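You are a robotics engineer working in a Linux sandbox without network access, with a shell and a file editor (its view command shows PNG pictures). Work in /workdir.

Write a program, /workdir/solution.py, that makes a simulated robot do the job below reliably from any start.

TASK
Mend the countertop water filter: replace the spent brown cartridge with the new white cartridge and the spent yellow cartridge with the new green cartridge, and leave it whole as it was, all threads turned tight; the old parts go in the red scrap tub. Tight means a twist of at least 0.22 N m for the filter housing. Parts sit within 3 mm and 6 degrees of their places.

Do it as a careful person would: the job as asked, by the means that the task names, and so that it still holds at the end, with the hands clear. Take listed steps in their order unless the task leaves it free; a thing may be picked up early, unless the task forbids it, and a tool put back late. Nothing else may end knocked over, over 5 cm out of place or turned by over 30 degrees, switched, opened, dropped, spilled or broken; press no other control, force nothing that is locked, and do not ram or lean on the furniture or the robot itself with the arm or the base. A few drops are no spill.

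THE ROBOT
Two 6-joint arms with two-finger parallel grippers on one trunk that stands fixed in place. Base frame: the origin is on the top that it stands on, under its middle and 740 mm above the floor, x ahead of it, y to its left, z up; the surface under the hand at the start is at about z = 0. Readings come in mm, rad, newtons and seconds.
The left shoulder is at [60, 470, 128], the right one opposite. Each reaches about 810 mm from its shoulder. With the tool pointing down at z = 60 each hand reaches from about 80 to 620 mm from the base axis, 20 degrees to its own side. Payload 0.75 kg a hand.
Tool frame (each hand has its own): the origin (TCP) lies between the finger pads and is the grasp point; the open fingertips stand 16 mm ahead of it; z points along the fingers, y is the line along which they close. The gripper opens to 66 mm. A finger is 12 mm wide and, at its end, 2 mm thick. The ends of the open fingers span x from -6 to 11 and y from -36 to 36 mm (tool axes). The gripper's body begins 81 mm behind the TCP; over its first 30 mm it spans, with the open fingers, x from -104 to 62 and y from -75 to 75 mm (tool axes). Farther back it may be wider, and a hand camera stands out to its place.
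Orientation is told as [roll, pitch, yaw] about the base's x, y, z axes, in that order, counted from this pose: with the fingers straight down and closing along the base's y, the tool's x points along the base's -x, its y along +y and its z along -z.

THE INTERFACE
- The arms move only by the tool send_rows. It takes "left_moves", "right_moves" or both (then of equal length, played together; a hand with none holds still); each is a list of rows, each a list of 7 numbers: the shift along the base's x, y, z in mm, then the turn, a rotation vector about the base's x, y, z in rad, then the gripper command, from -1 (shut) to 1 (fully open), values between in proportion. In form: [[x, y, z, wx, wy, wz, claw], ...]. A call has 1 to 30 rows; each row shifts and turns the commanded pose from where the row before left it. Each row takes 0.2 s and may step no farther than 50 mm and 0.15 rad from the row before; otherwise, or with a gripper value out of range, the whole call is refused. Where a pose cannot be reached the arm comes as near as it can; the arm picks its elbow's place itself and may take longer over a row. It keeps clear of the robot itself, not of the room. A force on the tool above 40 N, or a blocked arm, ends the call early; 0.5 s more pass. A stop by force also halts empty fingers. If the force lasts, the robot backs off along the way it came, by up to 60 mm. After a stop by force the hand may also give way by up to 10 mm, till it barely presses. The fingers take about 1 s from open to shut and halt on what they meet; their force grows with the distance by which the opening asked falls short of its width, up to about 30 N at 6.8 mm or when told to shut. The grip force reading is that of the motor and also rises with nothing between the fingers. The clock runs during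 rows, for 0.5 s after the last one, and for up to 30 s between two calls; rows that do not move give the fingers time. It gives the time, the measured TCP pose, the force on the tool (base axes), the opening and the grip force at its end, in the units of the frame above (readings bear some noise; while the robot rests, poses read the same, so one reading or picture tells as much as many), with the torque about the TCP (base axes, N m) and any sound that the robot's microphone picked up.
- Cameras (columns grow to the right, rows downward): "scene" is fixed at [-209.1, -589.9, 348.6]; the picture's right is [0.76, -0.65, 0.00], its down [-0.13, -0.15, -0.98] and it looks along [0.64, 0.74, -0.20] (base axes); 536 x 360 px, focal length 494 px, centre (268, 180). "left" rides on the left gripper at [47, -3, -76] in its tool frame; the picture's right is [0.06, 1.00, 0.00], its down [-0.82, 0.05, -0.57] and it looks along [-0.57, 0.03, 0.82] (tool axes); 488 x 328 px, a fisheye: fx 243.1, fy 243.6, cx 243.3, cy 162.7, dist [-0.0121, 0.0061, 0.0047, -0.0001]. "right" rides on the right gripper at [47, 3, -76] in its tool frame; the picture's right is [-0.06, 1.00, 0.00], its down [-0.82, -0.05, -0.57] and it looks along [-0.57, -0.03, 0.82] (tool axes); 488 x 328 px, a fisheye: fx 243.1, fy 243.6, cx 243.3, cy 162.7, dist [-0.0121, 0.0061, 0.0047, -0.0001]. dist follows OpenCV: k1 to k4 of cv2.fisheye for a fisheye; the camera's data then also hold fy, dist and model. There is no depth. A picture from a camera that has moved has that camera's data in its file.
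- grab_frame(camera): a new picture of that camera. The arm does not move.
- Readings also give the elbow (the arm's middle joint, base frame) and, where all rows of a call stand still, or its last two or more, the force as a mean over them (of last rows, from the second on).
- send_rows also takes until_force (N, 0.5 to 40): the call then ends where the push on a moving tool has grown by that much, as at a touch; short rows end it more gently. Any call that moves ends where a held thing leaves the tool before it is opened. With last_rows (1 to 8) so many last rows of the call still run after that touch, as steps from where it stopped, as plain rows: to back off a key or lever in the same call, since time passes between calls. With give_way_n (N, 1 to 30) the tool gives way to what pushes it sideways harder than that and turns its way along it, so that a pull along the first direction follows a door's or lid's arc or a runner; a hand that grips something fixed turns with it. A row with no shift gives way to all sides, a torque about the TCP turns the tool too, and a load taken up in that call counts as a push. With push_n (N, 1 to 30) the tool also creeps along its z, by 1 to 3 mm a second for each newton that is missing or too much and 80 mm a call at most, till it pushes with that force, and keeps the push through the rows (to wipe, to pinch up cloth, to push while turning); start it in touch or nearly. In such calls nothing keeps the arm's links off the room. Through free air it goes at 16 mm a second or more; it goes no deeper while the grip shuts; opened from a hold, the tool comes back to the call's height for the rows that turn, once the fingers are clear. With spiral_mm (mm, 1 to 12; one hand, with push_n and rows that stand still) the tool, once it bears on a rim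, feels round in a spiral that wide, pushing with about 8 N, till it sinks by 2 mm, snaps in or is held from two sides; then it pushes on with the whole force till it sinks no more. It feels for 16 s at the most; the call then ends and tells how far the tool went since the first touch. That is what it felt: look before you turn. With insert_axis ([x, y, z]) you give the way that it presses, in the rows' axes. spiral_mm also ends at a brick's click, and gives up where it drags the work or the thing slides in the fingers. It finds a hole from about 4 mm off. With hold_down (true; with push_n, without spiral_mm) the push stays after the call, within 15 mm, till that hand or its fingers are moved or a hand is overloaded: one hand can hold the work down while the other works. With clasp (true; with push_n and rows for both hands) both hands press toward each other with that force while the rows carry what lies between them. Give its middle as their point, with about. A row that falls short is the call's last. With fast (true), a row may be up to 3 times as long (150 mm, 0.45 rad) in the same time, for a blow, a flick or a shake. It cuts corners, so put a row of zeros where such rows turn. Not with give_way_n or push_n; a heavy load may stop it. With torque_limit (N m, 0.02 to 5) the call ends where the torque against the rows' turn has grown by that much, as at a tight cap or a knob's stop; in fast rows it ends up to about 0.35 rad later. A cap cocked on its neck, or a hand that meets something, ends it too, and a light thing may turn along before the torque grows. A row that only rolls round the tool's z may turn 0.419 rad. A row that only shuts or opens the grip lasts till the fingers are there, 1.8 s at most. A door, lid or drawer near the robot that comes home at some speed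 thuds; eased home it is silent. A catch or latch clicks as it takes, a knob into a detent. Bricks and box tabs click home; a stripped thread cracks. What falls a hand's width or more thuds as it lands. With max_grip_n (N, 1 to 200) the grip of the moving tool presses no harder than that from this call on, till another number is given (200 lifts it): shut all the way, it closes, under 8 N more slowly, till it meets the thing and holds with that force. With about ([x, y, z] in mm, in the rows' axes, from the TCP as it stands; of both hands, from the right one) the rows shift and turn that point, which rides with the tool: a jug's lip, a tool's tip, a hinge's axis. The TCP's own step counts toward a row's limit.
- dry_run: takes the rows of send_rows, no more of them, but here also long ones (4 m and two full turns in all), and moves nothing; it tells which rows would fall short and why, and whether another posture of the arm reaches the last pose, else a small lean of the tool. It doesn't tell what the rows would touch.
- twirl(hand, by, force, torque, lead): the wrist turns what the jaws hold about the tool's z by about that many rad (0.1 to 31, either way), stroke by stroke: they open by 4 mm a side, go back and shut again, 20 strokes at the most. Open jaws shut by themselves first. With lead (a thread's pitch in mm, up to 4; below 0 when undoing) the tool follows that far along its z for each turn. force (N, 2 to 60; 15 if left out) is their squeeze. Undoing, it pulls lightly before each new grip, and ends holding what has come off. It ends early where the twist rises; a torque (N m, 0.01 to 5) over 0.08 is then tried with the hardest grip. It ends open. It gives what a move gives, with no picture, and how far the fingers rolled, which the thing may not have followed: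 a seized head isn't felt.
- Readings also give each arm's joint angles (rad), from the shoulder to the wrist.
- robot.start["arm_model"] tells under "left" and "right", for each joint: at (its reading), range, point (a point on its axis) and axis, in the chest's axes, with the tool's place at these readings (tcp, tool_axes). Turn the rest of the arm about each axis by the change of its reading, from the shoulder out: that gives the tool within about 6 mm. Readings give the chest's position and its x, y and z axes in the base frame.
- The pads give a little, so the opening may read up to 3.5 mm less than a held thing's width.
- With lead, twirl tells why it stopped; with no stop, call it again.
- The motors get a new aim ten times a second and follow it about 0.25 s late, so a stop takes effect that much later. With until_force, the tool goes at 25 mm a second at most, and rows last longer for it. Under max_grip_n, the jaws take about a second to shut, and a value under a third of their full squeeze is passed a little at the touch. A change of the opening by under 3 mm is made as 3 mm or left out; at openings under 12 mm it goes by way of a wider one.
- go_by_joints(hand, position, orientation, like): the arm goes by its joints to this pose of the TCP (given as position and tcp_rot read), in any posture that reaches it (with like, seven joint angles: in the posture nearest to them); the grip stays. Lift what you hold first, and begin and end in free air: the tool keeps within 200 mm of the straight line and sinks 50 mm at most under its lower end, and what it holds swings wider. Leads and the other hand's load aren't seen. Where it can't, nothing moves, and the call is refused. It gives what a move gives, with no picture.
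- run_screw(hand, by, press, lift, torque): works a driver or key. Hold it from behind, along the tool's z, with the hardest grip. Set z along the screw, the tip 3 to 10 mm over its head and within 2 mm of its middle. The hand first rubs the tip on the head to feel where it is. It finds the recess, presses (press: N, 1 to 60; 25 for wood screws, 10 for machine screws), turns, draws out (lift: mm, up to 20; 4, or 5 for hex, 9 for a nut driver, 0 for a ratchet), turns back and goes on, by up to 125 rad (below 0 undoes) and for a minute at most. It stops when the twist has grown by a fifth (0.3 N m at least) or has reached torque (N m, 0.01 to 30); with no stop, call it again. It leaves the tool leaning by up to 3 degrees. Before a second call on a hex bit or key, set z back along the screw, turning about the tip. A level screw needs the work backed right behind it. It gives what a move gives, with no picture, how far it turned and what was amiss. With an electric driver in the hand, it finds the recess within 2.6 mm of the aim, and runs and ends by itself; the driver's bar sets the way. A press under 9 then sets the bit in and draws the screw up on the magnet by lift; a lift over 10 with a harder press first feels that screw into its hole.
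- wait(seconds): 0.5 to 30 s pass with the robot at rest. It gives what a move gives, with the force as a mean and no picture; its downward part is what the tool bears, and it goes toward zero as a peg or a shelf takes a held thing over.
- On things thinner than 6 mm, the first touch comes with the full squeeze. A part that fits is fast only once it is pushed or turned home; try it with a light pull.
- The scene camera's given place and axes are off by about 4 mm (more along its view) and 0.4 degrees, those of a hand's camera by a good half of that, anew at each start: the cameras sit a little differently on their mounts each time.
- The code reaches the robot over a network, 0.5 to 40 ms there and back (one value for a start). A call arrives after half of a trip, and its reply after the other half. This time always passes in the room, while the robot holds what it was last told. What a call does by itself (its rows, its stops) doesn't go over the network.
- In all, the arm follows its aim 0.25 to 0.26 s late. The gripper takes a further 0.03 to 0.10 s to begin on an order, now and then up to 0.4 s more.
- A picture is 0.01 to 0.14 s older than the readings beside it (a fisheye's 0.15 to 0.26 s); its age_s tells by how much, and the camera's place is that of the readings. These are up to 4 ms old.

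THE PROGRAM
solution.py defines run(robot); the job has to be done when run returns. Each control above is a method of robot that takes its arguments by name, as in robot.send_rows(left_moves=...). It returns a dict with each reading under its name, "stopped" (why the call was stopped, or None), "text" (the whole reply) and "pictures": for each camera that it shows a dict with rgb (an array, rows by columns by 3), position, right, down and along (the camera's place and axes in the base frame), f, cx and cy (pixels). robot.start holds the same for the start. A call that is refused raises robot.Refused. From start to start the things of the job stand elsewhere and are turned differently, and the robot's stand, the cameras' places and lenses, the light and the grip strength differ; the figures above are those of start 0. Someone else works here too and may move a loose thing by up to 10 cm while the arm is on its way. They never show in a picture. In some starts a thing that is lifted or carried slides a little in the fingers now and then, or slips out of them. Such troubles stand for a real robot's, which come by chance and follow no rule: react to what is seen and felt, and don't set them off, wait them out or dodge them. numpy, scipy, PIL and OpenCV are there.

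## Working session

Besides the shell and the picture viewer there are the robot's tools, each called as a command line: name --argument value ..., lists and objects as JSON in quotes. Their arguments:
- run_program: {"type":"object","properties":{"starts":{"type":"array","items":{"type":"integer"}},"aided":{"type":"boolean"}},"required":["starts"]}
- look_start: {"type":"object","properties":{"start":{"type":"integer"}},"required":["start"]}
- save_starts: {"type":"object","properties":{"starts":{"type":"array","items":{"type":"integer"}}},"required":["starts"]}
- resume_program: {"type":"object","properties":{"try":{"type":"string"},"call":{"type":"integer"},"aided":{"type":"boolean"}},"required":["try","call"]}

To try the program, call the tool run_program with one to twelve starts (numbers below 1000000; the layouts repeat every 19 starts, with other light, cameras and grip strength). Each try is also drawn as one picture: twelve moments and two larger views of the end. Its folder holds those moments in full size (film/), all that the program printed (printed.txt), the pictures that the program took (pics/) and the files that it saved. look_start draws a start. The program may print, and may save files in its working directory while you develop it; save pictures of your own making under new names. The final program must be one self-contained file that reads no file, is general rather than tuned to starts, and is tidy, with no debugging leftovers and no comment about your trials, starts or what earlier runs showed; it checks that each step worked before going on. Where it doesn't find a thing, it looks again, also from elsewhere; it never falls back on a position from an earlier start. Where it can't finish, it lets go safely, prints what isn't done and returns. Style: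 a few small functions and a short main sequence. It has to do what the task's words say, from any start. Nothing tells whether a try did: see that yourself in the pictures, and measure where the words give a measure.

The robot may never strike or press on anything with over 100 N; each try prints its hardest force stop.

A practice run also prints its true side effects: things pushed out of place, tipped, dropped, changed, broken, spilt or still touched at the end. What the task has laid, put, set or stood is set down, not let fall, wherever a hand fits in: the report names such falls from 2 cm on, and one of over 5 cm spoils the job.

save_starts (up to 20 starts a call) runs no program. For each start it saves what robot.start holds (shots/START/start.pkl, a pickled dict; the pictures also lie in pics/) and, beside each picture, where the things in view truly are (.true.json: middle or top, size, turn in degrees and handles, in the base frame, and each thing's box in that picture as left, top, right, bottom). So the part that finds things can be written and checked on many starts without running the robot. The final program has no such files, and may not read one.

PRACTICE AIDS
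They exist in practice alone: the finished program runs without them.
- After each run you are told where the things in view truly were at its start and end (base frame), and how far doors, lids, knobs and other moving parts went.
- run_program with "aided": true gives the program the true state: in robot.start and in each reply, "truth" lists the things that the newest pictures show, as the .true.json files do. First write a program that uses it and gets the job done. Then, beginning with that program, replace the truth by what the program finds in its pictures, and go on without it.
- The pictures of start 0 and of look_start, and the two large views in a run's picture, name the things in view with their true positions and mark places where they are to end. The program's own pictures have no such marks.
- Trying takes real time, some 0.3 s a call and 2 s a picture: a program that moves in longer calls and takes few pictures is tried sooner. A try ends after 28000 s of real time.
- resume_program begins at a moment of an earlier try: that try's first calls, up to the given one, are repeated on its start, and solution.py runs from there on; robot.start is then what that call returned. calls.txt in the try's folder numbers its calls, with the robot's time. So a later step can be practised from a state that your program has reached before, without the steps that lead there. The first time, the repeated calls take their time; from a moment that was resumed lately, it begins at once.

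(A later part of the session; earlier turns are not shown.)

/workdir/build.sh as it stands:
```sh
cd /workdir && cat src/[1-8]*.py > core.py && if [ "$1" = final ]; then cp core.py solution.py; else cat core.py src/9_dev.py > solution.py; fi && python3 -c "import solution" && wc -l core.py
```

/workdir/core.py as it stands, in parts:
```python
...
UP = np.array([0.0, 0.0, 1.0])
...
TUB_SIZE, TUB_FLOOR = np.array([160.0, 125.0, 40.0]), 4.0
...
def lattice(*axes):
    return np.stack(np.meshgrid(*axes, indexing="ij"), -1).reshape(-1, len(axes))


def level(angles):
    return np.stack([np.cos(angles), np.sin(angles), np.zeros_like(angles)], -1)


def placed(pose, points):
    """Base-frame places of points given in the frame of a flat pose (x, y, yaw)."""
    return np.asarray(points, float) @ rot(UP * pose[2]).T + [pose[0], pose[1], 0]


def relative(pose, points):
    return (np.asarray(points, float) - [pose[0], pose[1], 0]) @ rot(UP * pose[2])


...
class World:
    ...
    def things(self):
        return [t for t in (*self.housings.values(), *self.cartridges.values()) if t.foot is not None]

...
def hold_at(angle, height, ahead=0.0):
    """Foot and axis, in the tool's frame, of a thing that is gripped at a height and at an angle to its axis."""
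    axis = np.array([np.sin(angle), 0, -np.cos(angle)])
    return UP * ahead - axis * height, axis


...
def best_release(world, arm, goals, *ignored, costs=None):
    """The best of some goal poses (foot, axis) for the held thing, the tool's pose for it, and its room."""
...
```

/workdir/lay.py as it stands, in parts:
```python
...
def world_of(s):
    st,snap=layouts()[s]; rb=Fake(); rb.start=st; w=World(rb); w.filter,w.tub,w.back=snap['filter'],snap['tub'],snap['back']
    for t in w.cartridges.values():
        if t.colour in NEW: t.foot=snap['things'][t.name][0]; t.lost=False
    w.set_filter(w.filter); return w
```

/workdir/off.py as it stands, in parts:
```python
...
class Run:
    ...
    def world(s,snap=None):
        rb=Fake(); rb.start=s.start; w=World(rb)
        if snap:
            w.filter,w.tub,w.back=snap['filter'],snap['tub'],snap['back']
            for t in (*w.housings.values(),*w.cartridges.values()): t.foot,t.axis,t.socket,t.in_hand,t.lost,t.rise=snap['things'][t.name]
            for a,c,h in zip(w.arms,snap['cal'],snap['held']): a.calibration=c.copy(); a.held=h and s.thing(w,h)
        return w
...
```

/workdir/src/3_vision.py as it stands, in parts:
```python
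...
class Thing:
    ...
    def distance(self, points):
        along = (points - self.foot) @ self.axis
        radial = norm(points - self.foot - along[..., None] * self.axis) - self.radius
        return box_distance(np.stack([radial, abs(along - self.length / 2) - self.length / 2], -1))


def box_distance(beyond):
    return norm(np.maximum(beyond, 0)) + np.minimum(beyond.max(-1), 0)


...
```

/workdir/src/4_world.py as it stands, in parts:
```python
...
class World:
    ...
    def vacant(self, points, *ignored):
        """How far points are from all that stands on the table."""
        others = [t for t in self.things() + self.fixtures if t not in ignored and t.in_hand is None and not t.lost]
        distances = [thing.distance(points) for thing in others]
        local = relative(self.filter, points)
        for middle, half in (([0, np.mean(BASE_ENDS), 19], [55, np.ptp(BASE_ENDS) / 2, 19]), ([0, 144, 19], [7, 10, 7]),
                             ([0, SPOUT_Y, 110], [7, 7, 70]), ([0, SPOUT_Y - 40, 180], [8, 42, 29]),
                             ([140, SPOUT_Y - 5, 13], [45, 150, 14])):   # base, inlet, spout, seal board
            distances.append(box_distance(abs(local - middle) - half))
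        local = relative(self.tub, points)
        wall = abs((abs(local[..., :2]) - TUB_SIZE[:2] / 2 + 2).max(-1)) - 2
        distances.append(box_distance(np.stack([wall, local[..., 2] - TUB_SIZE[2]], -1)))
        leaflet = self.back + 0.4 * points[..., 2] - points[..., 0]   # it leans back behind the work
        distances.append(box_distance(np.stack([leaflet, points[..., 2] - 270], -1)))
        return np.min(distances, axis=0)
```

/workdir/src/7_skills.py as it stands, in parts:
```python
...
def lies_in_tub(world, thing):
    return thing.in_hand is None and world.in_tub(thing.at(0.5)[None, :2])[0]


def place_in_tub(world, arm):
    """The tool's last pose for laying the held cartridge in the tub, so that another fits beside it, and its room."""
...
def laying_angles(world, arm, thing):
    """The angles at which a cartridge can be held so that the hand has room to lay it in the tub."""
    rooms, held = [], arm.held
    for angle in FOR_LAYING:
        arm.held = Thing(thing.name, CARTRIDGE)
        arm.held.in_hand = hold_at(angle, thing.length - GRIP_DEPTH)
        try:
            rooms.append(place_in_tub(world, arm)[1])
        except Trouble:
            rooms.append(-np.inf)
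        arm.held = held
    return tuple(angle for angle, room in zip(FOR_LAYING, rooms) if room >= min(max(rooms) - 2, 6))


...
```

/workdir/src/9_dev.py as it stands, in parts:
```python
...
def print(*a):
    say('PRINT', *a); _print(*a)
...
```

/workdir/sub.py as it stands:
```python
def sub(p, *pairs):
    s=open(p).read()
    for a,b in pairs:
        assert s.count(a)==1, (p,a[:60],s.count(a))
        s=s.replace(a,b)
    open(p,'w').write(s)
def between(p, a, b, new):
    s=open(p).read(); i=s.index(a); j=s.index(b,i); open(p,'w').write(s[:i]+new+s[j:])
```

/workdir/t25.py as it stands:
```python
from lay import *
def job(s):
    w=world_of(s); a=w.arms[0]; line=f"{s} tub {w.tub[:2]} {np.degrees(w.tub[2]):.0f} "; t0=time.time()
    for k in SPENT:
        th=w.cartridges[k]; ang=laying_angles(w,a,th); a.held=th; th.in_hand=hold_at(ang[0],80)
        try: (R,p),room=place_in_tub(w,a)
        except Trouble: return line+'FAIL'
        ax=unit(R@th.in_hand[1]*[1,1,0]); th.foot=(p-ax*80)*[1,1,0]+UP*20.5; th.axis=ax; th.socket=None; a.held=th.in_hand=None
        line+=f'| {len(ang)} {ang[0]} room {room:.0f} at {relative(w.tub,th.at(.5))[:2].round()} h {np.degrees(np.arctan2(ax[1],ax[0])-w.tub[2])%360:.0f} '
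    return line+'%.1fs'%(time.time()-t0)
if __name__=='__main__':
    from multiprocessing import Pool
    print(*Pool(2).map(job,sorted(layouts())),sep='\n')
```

```bash
cd /workdir && cat src/3_vision.py
```

```text
# ---------------------------------------------------------------- pictures

class View:
    """A hand camera's picture with the posture it was taken from."""

    def __init__(self, arm, picture):
        self.arm, self.lens, self.angles = arm, picture, arm.angles
        self.rgb = np.asarray(picture["rgb"], np.float32)
        self.maps = {}
        self.aim()
        rows, columns = np.indices(self.rgb.shape[:2])
        self.clear = (np.hypot(columns - picture["cx"], rows - picture["cy"]) < 1.05 * picture["f"]).astype(np.uint8)
        cv2.rectangle(self.clear, (0, 0), (columns.max(), rows.max()), 0, 5)
        finger = np.array([(12, -1, 18), (12, 6, 18), (-7, -1, 18), (20, 44, -35), (22, 60, -74),
                           (-40, 60, -74), (-25, 0, -70)]) + [0, arm.gap / 2, 0]
        outline = np.vstack([np.linspace(a, b, 5) for a, b in itertools.combinations(finger, 2)])
        R, p = arm.pose()
        for side in (-1, 1):
            hull = cv2.convexHull(self.project(outline * [1, side, 1] @ R.T + p).astype(np.int32))
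            cv2.fillConvexPoly(self.clear, hull, 0)

    def hide(self, thing):
        outline = self.project(contour(thing, thing.foot[None], thing.axis[None], self.eye, 8)[0][0])
        outline = (outline[:, None] + lattice([-4, 4], [-4, 4])).reshape(-1, 2)
        cv2.fillConvexPoly(self.clear, cv2.convexHull(outline.astype(np.int32)), 0)

    def aim(self):
        self.R, self.eye = self.arm.camera(self.angles, self.arm.calibration)

    def project(self, points, camera=None):
        R, eye = camera or (self.R, self.eye)
        ray = (points - eye) @ R
        off = np.hypot(ray[..., 0], ray[..., 1]) + 1e-9
        angle = np.minimum(np.arctan2(off, ray[..., 2]), 1.7)
        scale = angle * np.polyval([*self.lens["dist"][::-1], 1], angle ** 2) / off
        return ray[..., :2] * scale[..., None] * [self.lens["f"], self.lens["fy"]] + [self.lens["cx"], self.lens["cy"]]

    def sees(self, pixels):
        return sample(self.clear, pixels) > 0

    def map(self, name, blur=0.0):
        """How much each pixel looks like a colour (0 to 1), or the picture's edge tensor."""
        if (name, blur) not in self.maps:
            if blur:
                image = cv2.GaussianBlur(self.map(name), (0, 0), blur)
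            else:
                image = edge_tensor(self.rgb) if name == "edges" else likeness(self.rgb, self.clear, name)
            self.maps[name, blur] = image
        return self.maps[name, blur]


def sample(image, pixels):
    flat = pixels.reshape(-1, 2).astype(np.float32)
    padded = np.pad(flat, ((0, 1024 - len(flat) % 1024), (0, 0))).reshape(-1, 1024, 2)
    values = cv2.remap(image, padded, None, cv2.INTER_LINEAR)
    return values.reshape(-1, *image.shape[2:])[:len(flat)].reshape(pixels.shape[:-1] + image.shape[2:])


def likeness(rgb, clear, colour):
    logs = np.log(rgb + 12)
    grey = (clear > 0) & (np.ptp(logs, axis=2) < 0.3) & (rgb[..., 1] > 45)
    table = np.median(logs[grey], axis=0) if grey.sum() > 500 else np.full(3, 4.9, np.float32)
    r, g, b = np.moveaxis(logs - table, -1, 0)
    if colour == "glow":
        return np.min([r, g, b], axis=0)
    if colour == "blue":
        return ramp(np.minimum(b - r, 2.5 * (b - g)), 0.12, 0.5)
    if colour == "red":
        return ramp(r - np.maximum(g, b), 0.45, 0.8) * ramp(g - b, 0.45, 0.3)
    if colour == "green":
        return ramp(g - np.maximum(r, b), 0.1, 0.35)
    if colour == "yellow":
        return ramp(g - b, 0.25, 0.55) * ramp(abs(r - g - 0.1), 0.32, 0.2)
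    if colour == "brown":
        return ramp(r - g, 0.14, 0.3) * ramp(g - b, 0.1, 0.25) * ramp(g, 0.1, -0.1)
    glare = ramp(rgb.min(2), 238, 252) * ramp(g - cv2.blur(g * clear, (91, 91)), 0.02, 0.08)
    return np.maximum(ramp(6 * (r - b) + 1.2 * g, -0.3, 1.3) * ramp(np.ptp([r, g, b], axis=0), 0.42, 0.3), 0.55 * glare)


def edge_tensor(rgb):
    logs = cv2.GaussianBlur(np.log(rgb + 25), (0, 0), 0.8)
    across, down = (cv2.Sobel(logs, cv2.CV_32F, *order, scale=0.125) for order in ((1, 0), (0, 1)))
    return np.dstack([(across * across).mean(2), (across * down).mean(2), (down * down).mean(2)])


def table_map(views, colour, height, cells):
    """Over each cell of the table, at a height: 1 if the views show a colour, -1 if not, 0 if it is unseen."""
    points = np.c_[cells, np.full(len(cells), height)]
    total, count = 0.0, 0.01
    for view in views:
        pixels = view.project(points)
        seen = view.sees(pixels) * (view.eye[2] / norm(points - view.eye)) ** 2
        total, count = total + seen * (2 * sample(view.map(colour), pixels) - 1), count + seen
    return total / count


def find_slab(views, colour, height, size, step=4.0):
    """Flat pose (x, y, yaw) of the rectangle of a colour and size, and how well it fits (up to 1)."""
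    xs, ys = np.arange(-150, 700, step), np.arange(-550, 550, step)
    shown = table_map(views, colour, height, lattice(xs, ys)).reshape(len(xs), len(ys)).astype(np.float32)
    shown = np.maximum(shown, 0.3 * shown)
    span = np.arange(-int(norm(size) / 2 / step) - 6, int(norm(size) / 2 / step) + 7) * step
    best = (-1.0, None)
    for yaw in np.arange(-np.pi / 2, np.pi / 2, np.pi / 60):
        beyond = (abs(lattice(span, span) @ rot(UP * yaw)[:2, :2]) - np.divide(size, 2)).max(1)
        kernel = np.where(beyond < 20, ramp(beyond, step / 2, -step / 2) * 2 - 1, 0) / (beyond < 20).sum()
        _, score, _, (j, i) = cv2.minMaxLoc(cv2.filter2D(shown, -1, kernel.reshape(len(span), -1)))
        best = max(best, (score, [xs[i], ys[j], yaw]), key=lambda found: found[0])
    return np.array(best[1]), best[0]


# ---------------------------------------------------------------- seeing the filter

OUTLINE, LABEL, TOP = range(3)


def filter_edges(eye, tops):
    """Edge points of the filter seen from a place in its frame: points, tangents, inward ways, kinds."""
    edges = []
    lengthwise = np.linspace(BASE_ENDS[0] + 12, BASE_ENDS[1] - 12, 60)
    crosswise = np.linspace(12 - BASE_HALF_WIDTH, BASE_HALF_WIDTH - 12, 20)
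    for out, offset in zip(level(np.arange(4) * np.pi / 2),
                           (BASE_HALF_WIDTH, BASE_ENDS[1], BASE_HALF_WIDTH, -BASE_ENDS[0])):
        along, long = abs(out[[1, 0, 2]]), abs(out[0]) > 0.5
        middle = out * (offset - BASE_FILLET) + UP * (BASE_FILLET if eye @ out > offset else BASE_TOP - BASE_FILLET)
        sight = (eye - middle) * (1 - along)
        graze = unit(np.cross(along, sight))
        graze = graze * np.sign(graze @ out) + unit(sight) * BASE_FILLET / norm(sight)
        edges.append((middle + BASE_FILLET * graze + np.outer(lengthwise if long else crosswise, along),
                      along, -graze, OUTLINE))
        reach, half = LABEL_HALF if long else LABEL_HALF[::-1]
        for y in SOCKETS.values():
            spread = np.outer(np.linspace(2.5 - half, half - 2.5, 10 if long else 5), along)
            edges.append(([LABEL_X, y, BASE_TOP + 0.3] + out * reach + spread, along, out, LABEL))
    for y in tops:   # the far half of a cartridge's top, where the housing's lid shows it
        out = level(np.arctan2(y - eye[1], -eye[0]) + np.linspace(-1.8, 1.8, 29))
        points = [0, y, BASE_TOP + CARTRIDGE[1] - 1.7] + 16.3 * out
        shown = norm((points + (eye - points) * 22 / (eye[2] - points[0, 2]))[:, :2] - [0, y]) < 22
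        edges.append((points[shown], np.cross(UP, out)[shown], -out[shown], TOP))
    points, along, inward = (np.vstack([np.broadcast_to(e[k], e[0].shape) for e in edges]) for k in range(3))
    return points, along, inward, np.concatenate([np.full(len(e[0]), e[3]) for e in edges])


def behind(points, eye, thing, margin=3.5):
    """Which points a thing hides."""
    sights = points + np.linspace(0, 1, 40)[:, None, None] * (eye - points)
    return (thing.distance(sights) < margin).any(0)


def match_edges(world, view, reach):
    """Look for the filter's edges within some pixels: model points, pixels found, normals, number sought."""
    pose = world.filter
    model, along, inward, kinds = filter_edges(relative(pose, view.eye), world.sealed())
    pixels, ahead, within = (view.project(placed(pose, model + way / 2)) for way in (0, along, inward))
    normals = unit(ahead - pixels)[:, ::-1] * [1, -1]
    normals *= np.sign(((within - pixels) * normals).sum(1))[:, None]
    sought = view.sees(pixels) & ((kinds == OUTLINE) | (reach < 9))
    for thing in world.screens():
        sought[sought] &= ~behind(placed(pose, model[sought]), view.eye, thing) | (kinds[sought] == TOP)
    model, inward, pixels, normals, kinds = (a[sought] for a in (model, inward, pixels, normals, kinds))
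    offsets = np.arange(-reach - 4, reach + 4.1, 0.5)
    lines = pixels[:, None] + offsets[:, None] * normals[:, None]
    blue = view.map("blue") if reach < 9 else cv2.morphologyEx(view.map("blue"), cv2.MORPH_CLOSE, np.ones((19, 19)))
    inside, colours = sample(blue, lines), sample(view.rgb, lines)
    on_top = kinds == TOP
    if on_top.any():
        spots = (model + 16.3 * inward)[on_top, None] + lattice([-8, 0, 8], [-8, 0, 8], [1.7])
        own = np.median(sample(view.rgb, view.project(placed(pose, spots))), axis=1)[:, None]
        inside[on_top] = ramp(norm(np.log((colours[on_top] + 15) / (own + 15))), 0.48, 0.08)
    steps = (inside[:, 13:-3] + inside[:, 11:-5] - inside[:, 5:-11] - inside[:, 3:-13]) / 2
    index = (steps * (1 - 0.3 * abs(offsets[8:-8]) / reach)).argmax(1) + 8
    for _ in range(2):   # to a fraction of a pixel, by how the two sides' colours mix
        window = np.take_along_axis(colours, (index[:, None] + np.arange(-4, 5))[..., None], 1)
        change = window[:, -2:].mean(1, keepdims=True) - window[:, :2].mean(1, keepdims=True)
        mix = ((window - window[:, :2].mean(1, keepdims=True)) * change).sum(2) / ((change ** 2).sum(2) + 1e-6)
        found = offsets[index] + 4.5 * (0.5 - np.clip(mix, 0, 1).mean(1))
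        index = np.clip(np.round(2 * (found - offsets[0])).astype(int), 4, len(offsets) - 5)
    good = (steps.max(1) > 0.36) & view.sees(pixels + (found - 3)[:, None] * normals)
    return model[good], (pixels + found[:, None] * normals)[good], normals[good], len(model)


CALIBRATION_SPREAD = np.r_[np.radians([1.2, 0.8, 0.8, 2.5, 2.5, 3.0, 0.3, 0.3, 0.3]), 2.5, 2.5, 2.5]


def adjust(world, views, matches, arms, soft):
    """Fit the filter's pose and the given arms' calibration to matched edges; gives the misses in pixels."""
    first = world.filter.copy()
    spread = np.r_[(50.0, 50.0, 0.3) if len(views) > 1 else (8.0, 8.0, 0.006), np.tile(CALIBRATION_SPREAD, len(arms))]

    def misses(x):
        state, parts = dict(zip(arms, (x * spread)[3:].reshape(-1, 12))), []
        for view, (model, pixels, normals, _) in zip(views, matches):
            camera = view.arm.camera(view.angles, state[view.arm]) if arms else None
            parts.append(((view.project(placed(first + (x * spread)[:3], model), camera) - pixels) * normals).sum(1))
        return np.concatenate(parts)

    def cost(x):
        miss = misses(x) / soft
        return np.r_[0.3 * np.sign(miss) * np.sqrt(np.log1p(miss ** 2)), x]

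    x = np.concatenate([np.zeros(3)] + [arm.calibration for arm in arms]) / spread
    x = least_squares(cost, x, max_nfev=8, x_scale="jac").x
    world.set_filter(first + (x * spread)[:3])
    for arm, values in zip(arms, (x * spread)[3:].reshape(-1, 12)):
        arm.calibration = values
    for view in views:
        view.aim()
    return misses(x)


def align_filter(world, views, reaches, arms=()):
    """Refine the filter's pose and the given arms' calibration. True if most of its edges fit."""
    for reach in reaches:
        matches = [match_edges(world, view, reach) for view in views]
        fitting = (abs(adjust(world, views, matches, arms, max(0.6, reach / 4))) < 1.8).sum()
    return fitting >= max(25 if len(views) > 1 else 0, 0.65 * sum(match[3] for match in matches))


def find_filter(world, views, arms=()):
    """Find the filter anywhere in the views; with arms, calibrate them on it."""
    middle = np.mean(BASE_ENDS)
    slab, _ = find_slab(views, "blue", BASE_TOP, (2 * BASE_HALF_WIDTH, np.ptp(BASE_ENDS)))
    world.set_filter(np.r_[placed(slab, [0, -middle, 0])[:2], slab[2]])
    align_filter(world, views, (24, 16, 10), arms)
    turned = np.r_[placed(world.filter, [0, 2 * middle, 0])[:2], world.filter[2] + np.pi]
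    label = [LABEL_X, SOCKETS["yellow"], 0] + lattice([-5, 0, 5], [-12, 0, 12], [0])
    world.set_filter(max(world.filter, turned, key=lambda pose: (
        table_map(views, "green", BASE_TOP, placed(pose, label)[:, :2]).clip(0).mean() + 0.1 * np.cos(pose[2]))))
    return align_filter(world, views, (8, 5, 3), arms)


def calibrate(world, views):
    """Calibrate each arm on the filter by itself, then bring the two to agree."""
    matches = []
    for arm in world.arms:
        own = [view for view in views if view.arm is arm]
        find_filter(world, own, [arm])
        matches += [match_edges(world, view, 3) for view in own]
    adjust(world, views, matches, world.arms, 30.0)
    return align_filter(world, views, (8, 5, 3), world.arms)


# ---------------------------------------------------------------- seeing cartridges and housings

class Thing:
    """A cylinder with the middle of its foot at `foot` and its axis toward its top."""

    def __init__(self, name, size, foot=None, axis=UP, colour=None):
        self.name, (self.radius, self.length), self.colour = name, size, colour
        self.foot, self.axis = foot, axis
        self.seen = FAINT if colour == "white" else SEEN
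        self.lost = foot is None   # whether it has to be sought before it is taken
        self.socket = None         # the socket that it sits in or on
        self.rise = 0.0            # about how far a housing is up its thread
        self.in_hand = None        # foot and axis in the tool's frame while it is held

    @property
    def lying(self):
        return self.axis[2] < 0.7

    @property
    def grip_angle(self):
        return np.arctan2(self.in_hand[1][0], -self.in_hand[1][2])

    def turn_over(self):
        self.foot, self.axis = self.at(1), -self.axis

    def at(self, part):
        return self.foot + self.axis * self.length * part

    def distance(self, points):
        along = (points - self.foot) @ self.axis
        radial = norm(points - self.foot - along[..., None] * self.axis) - self.radius
        return box_distance(np.stack([radial, abs(along - self.length / 2) - self.length / 2], -1))


def box_distance(beyond):
    return norm(np.maximum(beyond, 0)) + np.minimum(beyond.max(-1), 0)


def radial_ways(feet, axes, eye, angles):
    """For many poses, the ways out from the axis at some angles from the side that faces the eye."""
    near = unit(np.cross(axes, np.cross(eye - feet, axes)))[:, None]
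    return np.cos(angles)[..., None] * near + np.sin(angles)[..., None] * np.cross(axes[:, None], near)


def contour(thing, feet, axes, eye, count):
    """Points on the outline of a thing at many poses, and its tangents, in six runs of `count` points."""
    height = ((eye - feet) * axes).sum(-1, keepdims=True)
    graze = np.arccos(np.minimum(thing.radius / (norm(np.cross(eye - feet, axes))[:, None] + 1e-9), 1))
    spread = np.linspace(-1, 1, 2 * count)
    rims = [np.where(faces, np.pi + (np.pi - graze) * spread, graze * spread)
            for faces in (height < 0, height > thing.length)]
    out = radial_ways(feet, axes, eye, np.hstack([*rims, graze * np.ones(count), -graze * np.ones(count)]))
    sides = np.linspace(8, thing.length - 8, count)
    heights = np.r_[np.full(2 * count, 1.2), np.full(2 * count, thing.length - 1.5), sides, sides]
    heights = np.where((graze > 0) | (np.arange(6 * count) < 4 * count), heights, 8)   # end on, it shows no sides
    along = np.where((np.arange(6 * count) < 4 * count)[:, None], np.cross(axes[:, None], out), axes[:, None])
    return feet[:, None] + heights[..., None] * axes[:, None] + (thing.radius - 0.2) * out, along


def squash(values, half):
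    return values / (abs(values) + half)


def collar_evidence(view, feet, axes, blur):
    """How much a white ring stands out where a housing's mouth would be (-1 to 1)."""
    out = radial_ways(feet, axes, view.eye, np.linspace(-1.1, 1.1, 9))
    pixels = [view.project(feet[:, None] + radius * out + height * axes[:, None]) for radius, height in COLLAR]
    outer, ring, inner = (sample(view.map("glow", 0.5 * blur), one) for one in pixels)
    return ((squash(ring - inner, 0.15) + 0.6 * squash(ring - outer, 0.15)) / 1.6 * view.sees(pixels[1])).mean(1)


def foreign_share(view, thing, feet, axes):
    """How much of a cartridge's lower side would have a colour that it can't have."""
    out = radial_ways(feet, axes, view.eye, np.linspace(-0.9, 0.9, 5))
    pixels = view.project(np.hstack([(feet + axes * height)[:, None] + thing.radius * out for height in (9, 16, 24, 33)]))
    if thing.colour == "white":
        foreign = np.maximum(sample(view.map("blue"), pixels), ramp(sample(view.map("glow"), pixels), -1.1, -1.5))
    else:
        foreign = ramp(sample(view.map(thing.colour), pixels), 0.3, 0)
    return 0.7 * (foreign * view.sees(pixels)).mean(1)


def edge_strength(view, points, along, blur):
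    """The pixels of points on a curve, its tangents there, and how plain an edge runs along it."""
    pixels = view.project(points)
    tangents = unit(view.project(points + along) - pixels)
    tensor, tx, ty = sample(view.map("edges", blur), pixels), tangents[..., 0], tangents[..., 1]
    lengthwise = tensor[..., 0] * tx * tx + 2 * tensor[..., 1] * tx * ty + tensor[..., 2] * ty * ty
    crosswise = tensor[..., 0] + tensor[..., 2] - lengthwise
    return pixels, tangents, np.maximum(np.sqrt(abs(crosswise)) - 1.5 * np.sqrt(abs(lengthwise)), 0)


def evidence(view, thing, feet, axes, blur, count):
    """How well a view shows a thing at each of many poses (up to 1), and how much of its outline is in sight."""
    pixels, tangents, strength = edge_strength(view, *contour(thing, feet, axes, view.eye, count), blur)
    score = squash(strength, 0.015)
    if thing.colour:
        outward = tangents[..., ::-1] * [1, -1]
        middle = view.project(feet + axes * thing.length / 2)[:, None]
        outward *= np.sign(((pixels - middle) * outward).sum(-1, keepdims=True)) * (1 + 1.5 * blur)
        inner, outer = (sample(view.map(thing.colour, blur), pixels + way) for way in (-outward, outward))
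        if thing.in_hand is None:
            score = 0.5 * score * (0.3 + 0.7 * ramp(inner, 0, 0.5)) + 0.5 * squash(inner - outer, 0.15)
        else:   # the hand's shade changes its colour
            score = 0.7 * score + 0.3 * squash(np.maximum(inner - outer, 0), 0.15)
            score -= foreign_share(view, thing, feet, axes)[:, None]
    else:
        score = 0.7 * score + 0.4 * collar_evidence(view, feet, axes, blur)[:, None]
    seen, runs = view.sees(pixels), norm(np.diff(pixels.reshape(len(feet), 6, count, 2), axis=2)).sum(2)
    weights = seen * np.repeat(ramp(runs, 0, 12), count, 1)
    return (score * weights).sum(1) / np.maximum(weights.sum(1), 1.2 * count), seen.mean(1)


def rate(views, thing, feet, axes, blur=0.5, count=10):
    """The views' evidence for each pose, weighted by how well they can see it."""
    total, weights = 0.0, 0.02
    for view in views:
        score, seen = evidence(view, thing, feet, axes, blur, count)
        weight = seen ** 2 * (300 / norm(feet - view.eye)) ** 2
        total, weights = total + weight * score, weights + weight
    return total / weights


def climb(views, thing, shape, start, spread, stiffness=0.0):
    """Narrow a cloud of pose parameters, which shape() turns into feet and axes, down to: score, foot, axis."""
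    random, best, scatter = np.random.default_rng(0), np.array(start, float), np.diag(np.square(spread))
    for blur in (2.5, 2.0, 1.5, 1.0, 0.7, 0.5, 0.5):
        trials = random.multivariate_normal(best, scatter, 20 * len(best) ** 2)
        scores = rate(views, thing, *shape(trials), blur) - stiffness * (((trials - start) / spread) ** 2).sum(1)
        elite = trials[np.argsort(-scores)[:len(trials) // 8]]
        best, scatter = elite.mean(0), 1.5 * np.cov(elite.T) + np.diag(np.square(spread)) / 900
    feet, axes = shape(best[None])
    return rate(views, thing, feet, axes)[0], feet[0], axes[0]


def peaks(places, scores, count, apart=25.0):
    """Indices of the best scores at places that lie apart."""
    scores, found = scores.copy(), []
    while len(found) < count and scores.max(initial=0) > 0:
        found.append(scores.argmax())
        scores[norm(places - places[found[-1]]) < apart] = 0
    return found


def find_thing(world, views, thing, middle, radius, lying):
    """Best pose of a thing that stands or lies near a place: score, foot, axis."""
    def shape(x):
        axes = level(x[:, 2]) if lying else np.tile(UP, (len(x), 1))
        ground = np.c_[x[:, :2], world.floor(x[:, :2])]
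        return ground + lying * (UP * thing.radius - axes * thing.length / 2), axes

    step = 7.0 if lying or radius > 40 else 3.0
    span = np.arange(-(radius // step), radius // step + 1) * step
    trials = lattice(span, span) + middle[:2]
    room = world.vacant(np.c_[trials, world.floor(trials) + thing.radius], thing)
    trials = trials[(room > thing.radius - 10) & (trials[:, 0] > TABLE_EDGE)]
    if lying:
        headings = np.arange(0, np.pi if thing.colour else 2 * np.pi, np.pi / 14)
        trials = np.c_[np.repeat(trials, len(headings), 0), np.tile(headings, len(trials))]
    found = [(0.0, thing.foot, thing.axis)]
    if len(trials):
        scores = np.concatenate([rate(views, thing, *shape(part), 2.5, 4)
                                 for part in np.array_split(trials, len(trials) // 5000 + 1)])
        found += [climb(views, thing, shape, trials[index], (3.0, 3.0, 0.1)[:2 + lying])
                  for index in peaks(trials[:, :2], scores, 5)]
    return max(found, key=lambda one: one[0])


def upside_down(views, thing):
    """Whether the views show that a cartridge's ends are mixed up: only its foot has a bore."""
    rings = np.array([2, 11.5])[:, None, None] * level(np.arange(8) * np.pi / 4) @ frame(thing.axis).T
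    total = 0.0
    for view, (part, sign) in itertools.product(views, ((1, 1), (0, -1))):
        facing, pixels = sign * unit(view.eye - thing.at(part)) @ thing.axis, view.project(thing.at(part) + rings)
        if facing > 0.45 and view.sees(pixels).all():
            middle, rim = np.log(sample(view.rgb, pixels).mean((1, 2)) + 12)
            total += sign * facing * (rim - middle - 0.2)
    return total > 0


def rate_in_socket(world, views, thing, key):
    """How well the views show a cartridge standing in a socket."""
    foot = world.seat(key, thing)
    return climb(views, thing, lambda x: (foot + x, np.tile(UP, (len(x), 1))), np.zeros(3), (1.5, 1.5, 1.0), 0.01)[0]


def lid_slide(view, thing, shape, depth):
    """How far a held housing, whose top should lie at a depth in the grip, has slid: its lid's far rim shows it."""
    trials = lattice(np.arange(-5, 5.1, 0.5), [-1, 0, 1], np.arange(-14, 27, 0.5) - depth, [0])
    feet, axes = shape(trials)
    out = radial_ways(feet, axes, view.eye, np.pi + np.linspace(-1.3, 1.3, 25))
    rims = (feet + axes * (thing.length - 3))[:, None] + (thing.radius - 0.4) * out
    pixels, _, strength = edge_strength(view, rims, np.cross(axes[:, None], out), 0.5)
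    scores = (squash(strength, 0.008) * view.sees(pixels)).mean(1)
    return trials[np.argmax(scores - 0.003 * trials[:, 0] ** 2 - np.interp(trials[:, 2], [-20, 0, 8], [0.11, 0, 0.02])), 2]


def measure_hold(view, thing):
    """Refine how a held thing sits between the fingers; it may have slid or pivoted."""
    R, p = view.arm.pose()
    foot, axis = thing.in_hand[0] * [1, 0, 1], thing.in_hand[1]
    pivot = foot - axis * (foot @ axis)

    def shape(x):
        axes = rot(np.outer(x[:, 3], [0, 1, 0])) @ axis
        feet = pivot + np.outer(x[:, 0], np.cross([0, 1, 0], axis)) + np.outer(x[:, 1], [0, 1, 0])
        return (feet + axes * (foot @ axis + x[:, 2:3])) @ R.T + p, axes @ R.T

    if thing.colour or axis[2] > -0.9:
        slides, play = (0, -11, -22), 6.0
    else:
        slides, play = (lid_slide(view, thing, shape, foot @ axis + thing.length),), 1.5
    starts = [(slides[0], turn) for turn in (-0.2, -0.1, 0.1, 0.2)] + [(slide, 0) for slide in slides]
    near = climb([view], thing, shape, [0, 0, slides[0], 0], (1.0, 0.8, min(play, 2.0), 0.012), 0.008)
    far = max((climb([view], thing, shape, [0, 0, *start], (2.0, 0.8, play, 0.05), 0.008) for start in starts),
              key=lambda one: one[0])
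    score, thing.foot, thing.axis = far if far[0] > near[0] + 0.06 else near
    thing.in_hand = (thing.foot - p) @ R, thing.axis @ R
    return score
```

```bash
cd /workdir && time python3 t25.py
```

```text
0 tub [418. 274.] 72 | 5 0.65 room 10 at [ -0. -18.] h 169 | 6 0.65 room 0 at [ 0. 34.] h 0 9.1s
1 tub [258. 302.] 48 | 5 0.65 room 10 at [ -0. -18.] h 169 | 4 0.95 room 0 at [-0. 34.] h 180 9.1s
2 tub [266. 238.] 84 | 6 0.65 room 10 at [ -0. -18.] h 169 | 5 -0.65 room 1 at [ 0. 34.] h 0 9.7s
3 tub [358. 218.] 87 | 6 0.65 room 10 at [ -0. -18.] h 169 | 6 0.65 room 0 at [ 0. 34.] h 0 10.4s
4 tub [330. 234.] -69 | 5 0.65 room 10 at [-0. 18.] h 191 | 4 0.95 room 0 at [ -0. -34.] h 180 9.9s
5 tub [258. 230.] -90 | 5 0.65 room 10 at [ 0. 18.] h 349 | 5 0.65 room 0 at [ -0. -34.] h 180 9.7s
6 tub [326. 306.] -72 | 5 0.65 room 10 at [-0. 18.] h 191 | 4 -0.65 room -0 at [  0. -34.] h 11 10.0s
7 tub [310. 226.] -90 | 6 0.65 room 10 at [ 0. 18.] h 349 | 6 0.65 room 0 at [ -0. -34.] h 180 10.0s
8 tub [278. 318.] -75 | 5 0.65 room 10 at [ 0. 18.] h 349 | 4 0.95 room 0 at [  0. -34.] h 0 10.2s
9 tub [346. 214.] 81 | 6 0.65 room 10 at [ -0. -18.] h 169 | 6 0.65 room -0 at [ 0. 34.] h 0 9.7s
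10 tub [298. 210.] -84 | 5 0.65 room 9 at [ 0. 18.] h 349 | 6 0.65 room 1 at [ -0. -34.] h 180 10.1s
11 tub [326. 206.] -84 | 5 0.65 room 10 at [ 0. 18.] h 349 | 6 0.65 room 1 at [ -0. -34.] h 180 10.4s
12 tub [198. 234.] -75 | 5 0.65 room 10 at [-0. 18.] h 191 | 5 -0.65 room 1 at [  0. -34.] h 0 9.4s
13 tub [274. 198.] 81 | 6 0.65 room 10 at [ -0. -18.] h 169 | 5 -0.65 room 1 at [ 0. 34.] h 0 9.7s
14 tub [370. 202.] 72 | 5 0.65 room 10 at [ -0. -18.] h 169 | 5 -0.65 room 0 at [ 0. 34.] h 0 9.6s
15 tub [306. 194.] 12 | 5 0.65 room 10 at [-0. 18.] h 191 | 3 0.95 room 0 at [ -0. -34.] h 180 9.7s
16 tub [262. 290.] -81 | 6 0.65 room 10 at [ 0. 18.] h 349 | 3 0.95 room 0 at [  0. -34.] h 0 10.0s
17 tub [210. 262.] 12 | 4 0.65 room 10 at [ -0. -18.] h 169 | 4 0.95 room 0 at [-0. 34.] h 180 9.7s
real	1m30.681s
user	2m54.404s
sys	0m0.410s
```

```bash
cd /workdir && cat > t26.py <<'E'
from lay import *
import sys
w=world_of(int(sys.argv[1])); arm=w.arms[0]; th=w.cartridges['brown']; th.socket=None
for ang in (0.65,-0.65,0.95,1.3):
  arm.held=th; th.in_hand=hold_at(ang,80); print('angle',ang)
  for heading in np.arange(4)*np.pi/2:
    row=[]
    for across in (0,9,14,18,22,26,30,34):
        tilt=0.33; gripped=80
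        along, side = level(w.tub[2] + heading + np.array([0, np.pi / 2]))
        grip = placed(w.tub, UP * (TUB_FLOOR + th.radius + 9)) + side * across + along * (gripped - th.length / 2)
        axis = along * np.cos(tilt) + UP * np.sin(tilt)
        try: row.append('%5.1f'%best_release(w,arm,[(grip-axis*gripped,axis)])[2])
        except Trouble: row.append('    -')
    print('  h',int(np.degrees(heading)),*row)
E
python3 t26.py 3
```

```text
angle 0.65
  h 0  15.2   8.9   4.4   2.7   1.3  -1.3  -0.9   0.1
  h 90   2.7   2.7   2.7   2.7   2.7   2.7   2.7   2.7
  h 180  15.2   8.8   4.4   2.7   1.3  -1.3  -1.3  -0.6
  h 270     -     -     -     -     -     -     -     -
angle -0.65
  h 0   8.7   9.2   5.0   3.6   1.3  -1.3  -0.9   0.5
  h 90   3.6   3.6   3.6   3.6   3.6   3.6   3.6   3.6
  h 180  -0.9  -0.9   0.4   0.8  -0.2  -1.3     -     -
  h 270     -     -     -     -     -     -     -     -
angle 0.95
  h 0  20.2  13.2   9.3   5.3   1.3  -1.3  -0.9   0.9
  h 90   6.5   6.5   6.5   6.5   6.5   6.5   6.5   6.5
  h 180  20.2  13.2   9.3   5.3   1.3  -1.3  -0.9   0.5
  h 270     -     -     -     -     -     -     -     -
angle 1.3
  h 0  22.9  14.3   9.4   5.4   1.8   1.2  -0.9   0.9
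  h 90   6.5   6.5   6.5   6.5   6.5   6.5   6.5   6.5
  h 180  22.9  14.3   9.4   5.4   1.8   1.2  -0.9   0.5
  h 270   5.9   5.8   5.8   5.8   5.8   5.8   5.8   5.8
```

```bash
cd /workdir && cat > ed.py <<'E'
from sub import *
between('src/7_skills.py','def place_in_tub','def laying_angles','''def place_in_tub(world, arm):
    """The tool's last pose for laying the held cartridge in one half of the tub, and its room."""
    thing, goals, costs, tilt = arm.held, [], [], 0.33   # it comes down foot first and pivots till it lies
    gripped = -thing.in_hand[0] @ thing.in_hand[1]
    inside = [one for one in world.things() if lies_in_tub(world, one)]
    for quarter, half, skew in lattice(range(4), [-1, 1], [0, 0.25, -0.25]):
        along, side = level(world.tub[2] + skew + np.array([quarter, quarter + 1]) * np.pi / 2)
        middle = placed(world.tub, UP * (TUB_FLOOR + thing.radius)) + side * half * (28 if quarter % 2 else 19)
        grip, axis = middle + along * (gripped - thing.length / 2) + UP * 9, along * np.cos(tilt) + UP * np.sin(tilt)
        goals.append((grip - axis * gripped, axis))
        apart = min([22] + [one.distance(middle + np.outer([-40, 0, 40], along)).min() for one in inside])
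        costs.append(50 * abs(skew) + 0.5 * (22 - apart))
    return best_release(world, arm, goals, *inside, costs=costs)[1:]


''')
E
cat sub.py; python3 ed.py && sh build.sh && time python3 t25.py
```

```text
def sub(p, *pairs):
    s=open(p).read()
    for a,b in pairs:
        assert s.count(a)==1, (p,a[:60],s.count(a))
        s=s.replace(a,b)
    open(p,'w').write(s)
def between(p, a, b, new):
    s=open(p).read(); i=s.index(a); j=s.index(b,i); open(p,'w').write(s[:i]+new+s[j:])
1552 core.py
0 tub [418. 274.] 72 | 2 0.95 room 6 at [28.  0.] h 90 | 3 0.95 room 6 at [-28.   0.] h 90 2.1s
1 tub [258. 302.] 48 | 4 0.95 room 6 at [-28.   0.] h 90 | 2 0.95 room 6 at [28.  0.] h 90 2.2s
2 tub [266. 238.] 84 | 2 0.95 room 6 at [28.  0.] h 90 | 2 1.3 room 6 at [-28.   0.] h 90 2.3s
3 tub [358. 218.] 87 | 2 0.95 room 6 at [28.  0.] h 90 | 4 0.95 room 6 at [-28.   0.] h 90 2.3s
4 tub [330. 234.] -69 | 3 0.95 room 6 at [28. -0.] h 270 | 4 0.95 room 6 at [-28.  -0.] h 270 2.2s
5 tub [258. 230.] -90 | 4 0.95 room 6 at [28. -0.] h 270 | 4 0.95 room 6 at [-28.  -0.] h 270 2.2s
6 tub [326. 306.] -72 | 3 0.95 room 6 at [28. -0.] h 270 | 4 0.95 room 6 at [-28.  -0.] h 270 2.3s
7 tub [310. 226.] -90 | 1 1.3 room 6 at [28. -0.] h 270 | 1 -1.3 room 6 at [-28.  -0.] h 270 2.3s
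8 tub [278. 318.] -75 | 2 0.95 room 6 at [28. -0.] h 270 | 2 0.95 room 6 at [-28.   0.] h 90 2.3s
9 tub [346. 214.] 81 | 1 1.3 room 6 at [28.  0.] h 90 | 2 1.3 room 6 at [-28.   0.] h 90 2.2s
10 tub [298. 210.] -84 | 3 0.95 room 6 at [28. -0.] h 270 | 4 0.95 room 6 at [-28.  -0.] h 270 2.2s
11 tub [326. 206.] -84 | 2 1.3 room 6 at [-28.  -0.] h 270 | 3 0.95 room 6 at [28.  0.] h 90 2.3s
12 tub [198. 234.] -75 | 2 1.3 room 6 at [28. -0.] h 270 | 3 0.95 room 6 at [-28.   0.] h 90 2.0s
13 tub [274. 198.] 81 | 2 0.95 room 6 at [-28.   0.] h 90 | 4 0.95 room 6 at [28.  0.] h 90 2.2s
14 tub [370. 202.] 72 | 2 0.95 room 6 at [28.  0.] h 90 | 4 0.95 room 6 at [-28.   0.] h 90 2.2s
15 tub [306. 194.] 12 | 3 0.95 room 6 at [-28.   0.] h 90 | 4 0.95 room 6 at [28.  0.] h 90 2.1s
16 tub [262. 290.] -81 | 2 0.95 room 6 at [-28.  -0.] h 270 | 4 0.95 room 6 at [28. -0.] h 270 2.1s
17 tub [210. 262.] 12 | 2 0.95 room 6 at [28.  0.] h 90 | 3 -0.95 room 6 at [-28.  -0.] h 270 2.2s
real	0m21.080s
user	0m39.998s
sys	0m0.356s
```

```bash
cd /workdir && cat > ed.py <<'E'
from sub import *
sub('src/7_skills.py',('(28 if quarter % 2 else 19)','(28 if quarter % 2 else 18)'),
('costs.append(50 * abs(skew) + 0.5 * (22 - apart))','costs.append(50 * abs(skew) + 8 * (quarter % 2) + 0.5 * (22 - apart))'),
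('room >= min(max(rooms) - 2, 6))','room >= min(max(rooms) - 2, 2))'))
E
python3 ed.py && sh build.sh && time python3 t25.py
```

```text
1552 core.py
0 tub [418. 274.] 72 | 6 0.65 room 3 at [-0. 18.] h 180 | 5 0.65 room 3 at [ -0. -18.] h 180 2.0s
1 tub [258. 302.] 48 | 6 0.65 room 3 at [-0. 18.] h 180 | 5 0.65 room 3 at [ -0. -18.] h 180 2.2s
2 tub [266. 238.] 84 | 6 0.65 room 3 at [-0. 18.] h 180 | 6 0.65 room 3 at [ -0. -18.] h 180 2.3s
3 tub [358. 218.] 87 | 6 0.65 room 3 at [-0. 18.] h 180 | 5 0.65 room 3 at [ -0. -18.] h 180 2.3s
4 tub [330. 234.] -69 | 6 0.65 room 3 at [-0. 18.] h 180 | 6 0.65 room 3 at [ -0. -18.] h 180 2.2s
5 tub [258. 230.] -90 | 6 0.65 room 3 at [  0. -18.] h 0 | 6 0.65 room 3 at [ 0. 18.] h 0 2.3s
6 tub [326. 306.] -72 | 5 0.65 room 3 at [-0. 18.] h 180 | 5 0.65 room 3 at [ -0. -18.] h 180 2.2s
7 tub [310. 226.] -90 | 6 0.65 room 3 at [  0. -18.] h 0 | 5 0.65 room 3 at [ 0. 18.] h 0 2.2s
8 tub [278. 318.] -75 | 6 0.65 room 3 at [  0. -18.] h 0 | 6 0.65 room 3 at [-0. 18.] h 180 2.2s
9 tub [346. 214.] 81 | 6 0.65 room 3 at [-0. 18.] h 180 | 5 0.65 room 3 at [ -0. -18.] h 180 2.1s
10 tub [298. 210.] -84 | 6 0.65 room 3 at [  0. -18.] h 0 | 6 0.65 room 3 at [ 0. 18.] h 0 2.3s
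11 tub [326. 206.] -84 | 6 0.65 room 3 at [  0. -18.] h 0 | 6 0.65 room 3 at [ 0. 18.] h 0 2.3s
12 tub [198. 234.] -75 | 5 0.65 room 3 at [ -0. -18.] h 180 | 5 0.65 room 3 at [-0. 18.] h 180 2.0s
13 tub [274. 198.] 81 | 6 0.65 room 3 at [-0. 18.] h 180 | 5 0.65 room 3 at [ -0. -18.] h 180 2.2s
14 tub [370. 202.] 72 | 6 0.65 room 3 at [-0. 18.] h 180 | 5 0.65 room 3 at [ -0. -18.] h 180 2.1s
15 tub [306. 194.] 12 | 6 0.65 room 3 at [ -0. -18.] h 180 | 6 0.65 room 3 at [-0. 18.] h 180 2.2s
16 tub [262. 290.] -81 | 6 0.65 room 3 at [  0. -18.] h 0 | 6 0.65 room 3 at [ 0. 18.] h 0 2.3s
17 tub [210. 262.] 12 | 6 0.65 room 3 at [-0. 18.] h 180 | 6 0.65 room 3 at [ -0. -18.] h 180 2.3s
real	0m21.162s
user	0m40.032s
sys	0m0.327s
```

```bash
cd /workdir && cat > ed.py <<'E'
from sub import *
between('src/7_skills.py','def place_in_tub','def laying_angles','''def place_in_tub(world, arm):
    """The tool's last pose for laying the held cartridge in one half of the tub, and its room."""
    thing, goals, costs, tilt = arm.held, [], [], 0.33   # it comes down foot first and pivots till it lies
    gripped = -thing.in_hand[0] @ thing.in_hand[1]
    inside = [one for one in world.things() if lies_in_tub(world, one)]
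    for quarter, half, skew in lattice(range(4), [-1, 1], [0, 0.25]):
        along, side = level(world.tub[2] - half * skew + np.array([quarter, quarter + 1]) * np.pi / 2)
        middle = placed(world.tub, UP * (TUB_FLOOR + thing.radius)) + side * half * (28 if quarter % 2 else 18)
        grip, axis = middle + along * (gripped - thing.length / 2) + UP * 9, along * np.cos(tilt) + UP * np.sin(tilt)
        goals.append((grip - axis * gripped, axis))
        apart = min([19] + [one.distance(middle + np.outer([-40, 0, 40], along)).min() for one in inside])
        costs.append(30 * skew + 10 * (quarter % 2) + 0.6 * (19 - apart))
    return best_release(world, arm, goals, "tub", *inside, costs=costs)[1:]


''')
sub('src/7_skills.py',('room >= min(max(rooms) - 2, 2))','room >= min(max(rooms) - 2, 11))'))
sub('src/4_world.py',('''        local = relative(self.tub, points)
        wall = abs((abs(local[..., :2]) - TUB_SIZE[:2] / 2 + 2).max(-1)) - 2
        distances.append(box_distance(np.stack([wall, local[..., 2] - TUB_SIZE[2]], -1)))
''','''        if "tub" not in ignored:
            local = relative(self.tub, points)
            wall = abs((abs(local[..., :2]) - TUB_SIZE[:2] / 2 + 2).max(-1)) - 2
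            distances.append(box_distance(np.stack([wall, local[..., 2] - TUB_SIZE[2]], -1)))
'''))
E
python3 ed.py && sh build.sh && time python3 t25.py
```

```text
1553 core.py
0 tub [418. 274.] 72 | 5 0.65 room 23 at [-0. 18.] h 180 | 5 0.65 room 22 at [ -0. -18.] h 180 1.2s
1 tub [258. 302.] 48 | 6 0.65 room 41 at [-0. 18.] h 180 | 5 0.65 room 36 at [ -0. -18.] h 180 1.4s
2 tub [266. 238.] 84 | 6 0.65 room 31 at [-0. 18.] h 180 | 5 0.65 room 26 at [ -0. -18.] h 180 1.5s
3 tub [358. 218.] 87 | 6 0.65 room 38 at [ 0. 18.] h 0 | 5 0.65 room 15 at [ -0. -18.] h 180 1.4s
4 tub [330. 234.] -69 | 6 0.65 room 41 at [-0. 18.] h 180 | 6 0.65 room 41 at [ -0. -18.] h 180 1.4s
5 tub [258. 230.] -90 | 6 0.65 room 36 at [  0. -18.] h 0 | 6 0.65 room 41 at [-0. 18.] h 180 1.5s
6 tub [326. 306.] -72 | 6 0.65 room 41 at [-0. 18.] h 180 | 6 0.65 room 33 at [ -0. -18.] h 180 1.4s
7 tub [310. 226.] -90 | 6 0.65 room 32 at [  0. -18.] h 0 | 4 -0.65 room 30 at [-4. 17.] h 194 1.5s
8 tub [278. 318.] -75 | 4 0.65 room 18 at [-0. 18.] h 180 | 6 0.65 room 14 at [  0. -18.] h 0 1.5s
9 tub [346. 214.] 81 | 6 0.65 room 38 at [ 0. 18.] h 0 | 6 0.65 room 16 at [ -0. -18.] h 180 1.3s
10 tub [298. 210.] -84 | 6 0.65 room 41 at [-0. 18.] h 180 | 6 0.65 room 41 at [ -0. -18.] h 180 1.6s
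11 tub [326. 206.] -84 | 6 0.65 room 41 at [-0. 18.] h 180 | 6 0.65 room 41 at [ -0. -18.] h 180 1.5s
12 tub [198. 234.] -75 | 4 0.95 room 31 at [-0. 18.] h 180 | 4 0.95 room 28 at [ -0. -18.] h 180 1.4s
13 tub [274. 198.] 81 | 6 0.65 room 40 at [ 0. 18.] h 0 | 4 -0.65 room 30 at [  4. -17.] h 14 1.5s
14 tub [370. 202.] 72 | 5 0.65 room 13 at [ -0. -18.] h 180 | 5 0.65 room 12 at [-0. 18.] h 180 1.4s
15 tub [306. 194.] 12 | 6 0.65 room 41 at [-0. 18.] h 180 | 6 0.65 room 23 at [ -0. -18.] h 180 1.4s
16 tub [262. 290.] -81 | 5 0.65 room 36 at [  0. -18.] h 0 | 5 0.65 room 21 at [-0. 18.] h 180 1.6s
17 tub [210. 262.] 12 | 6 0.65 room 19 at [-0. 18.] h 180 | 5 0.65 room 18 at [ -0. -18.] h 180 1.5s
real	0m14.063s
user	0m26.424s
sys	0m0.375s
```

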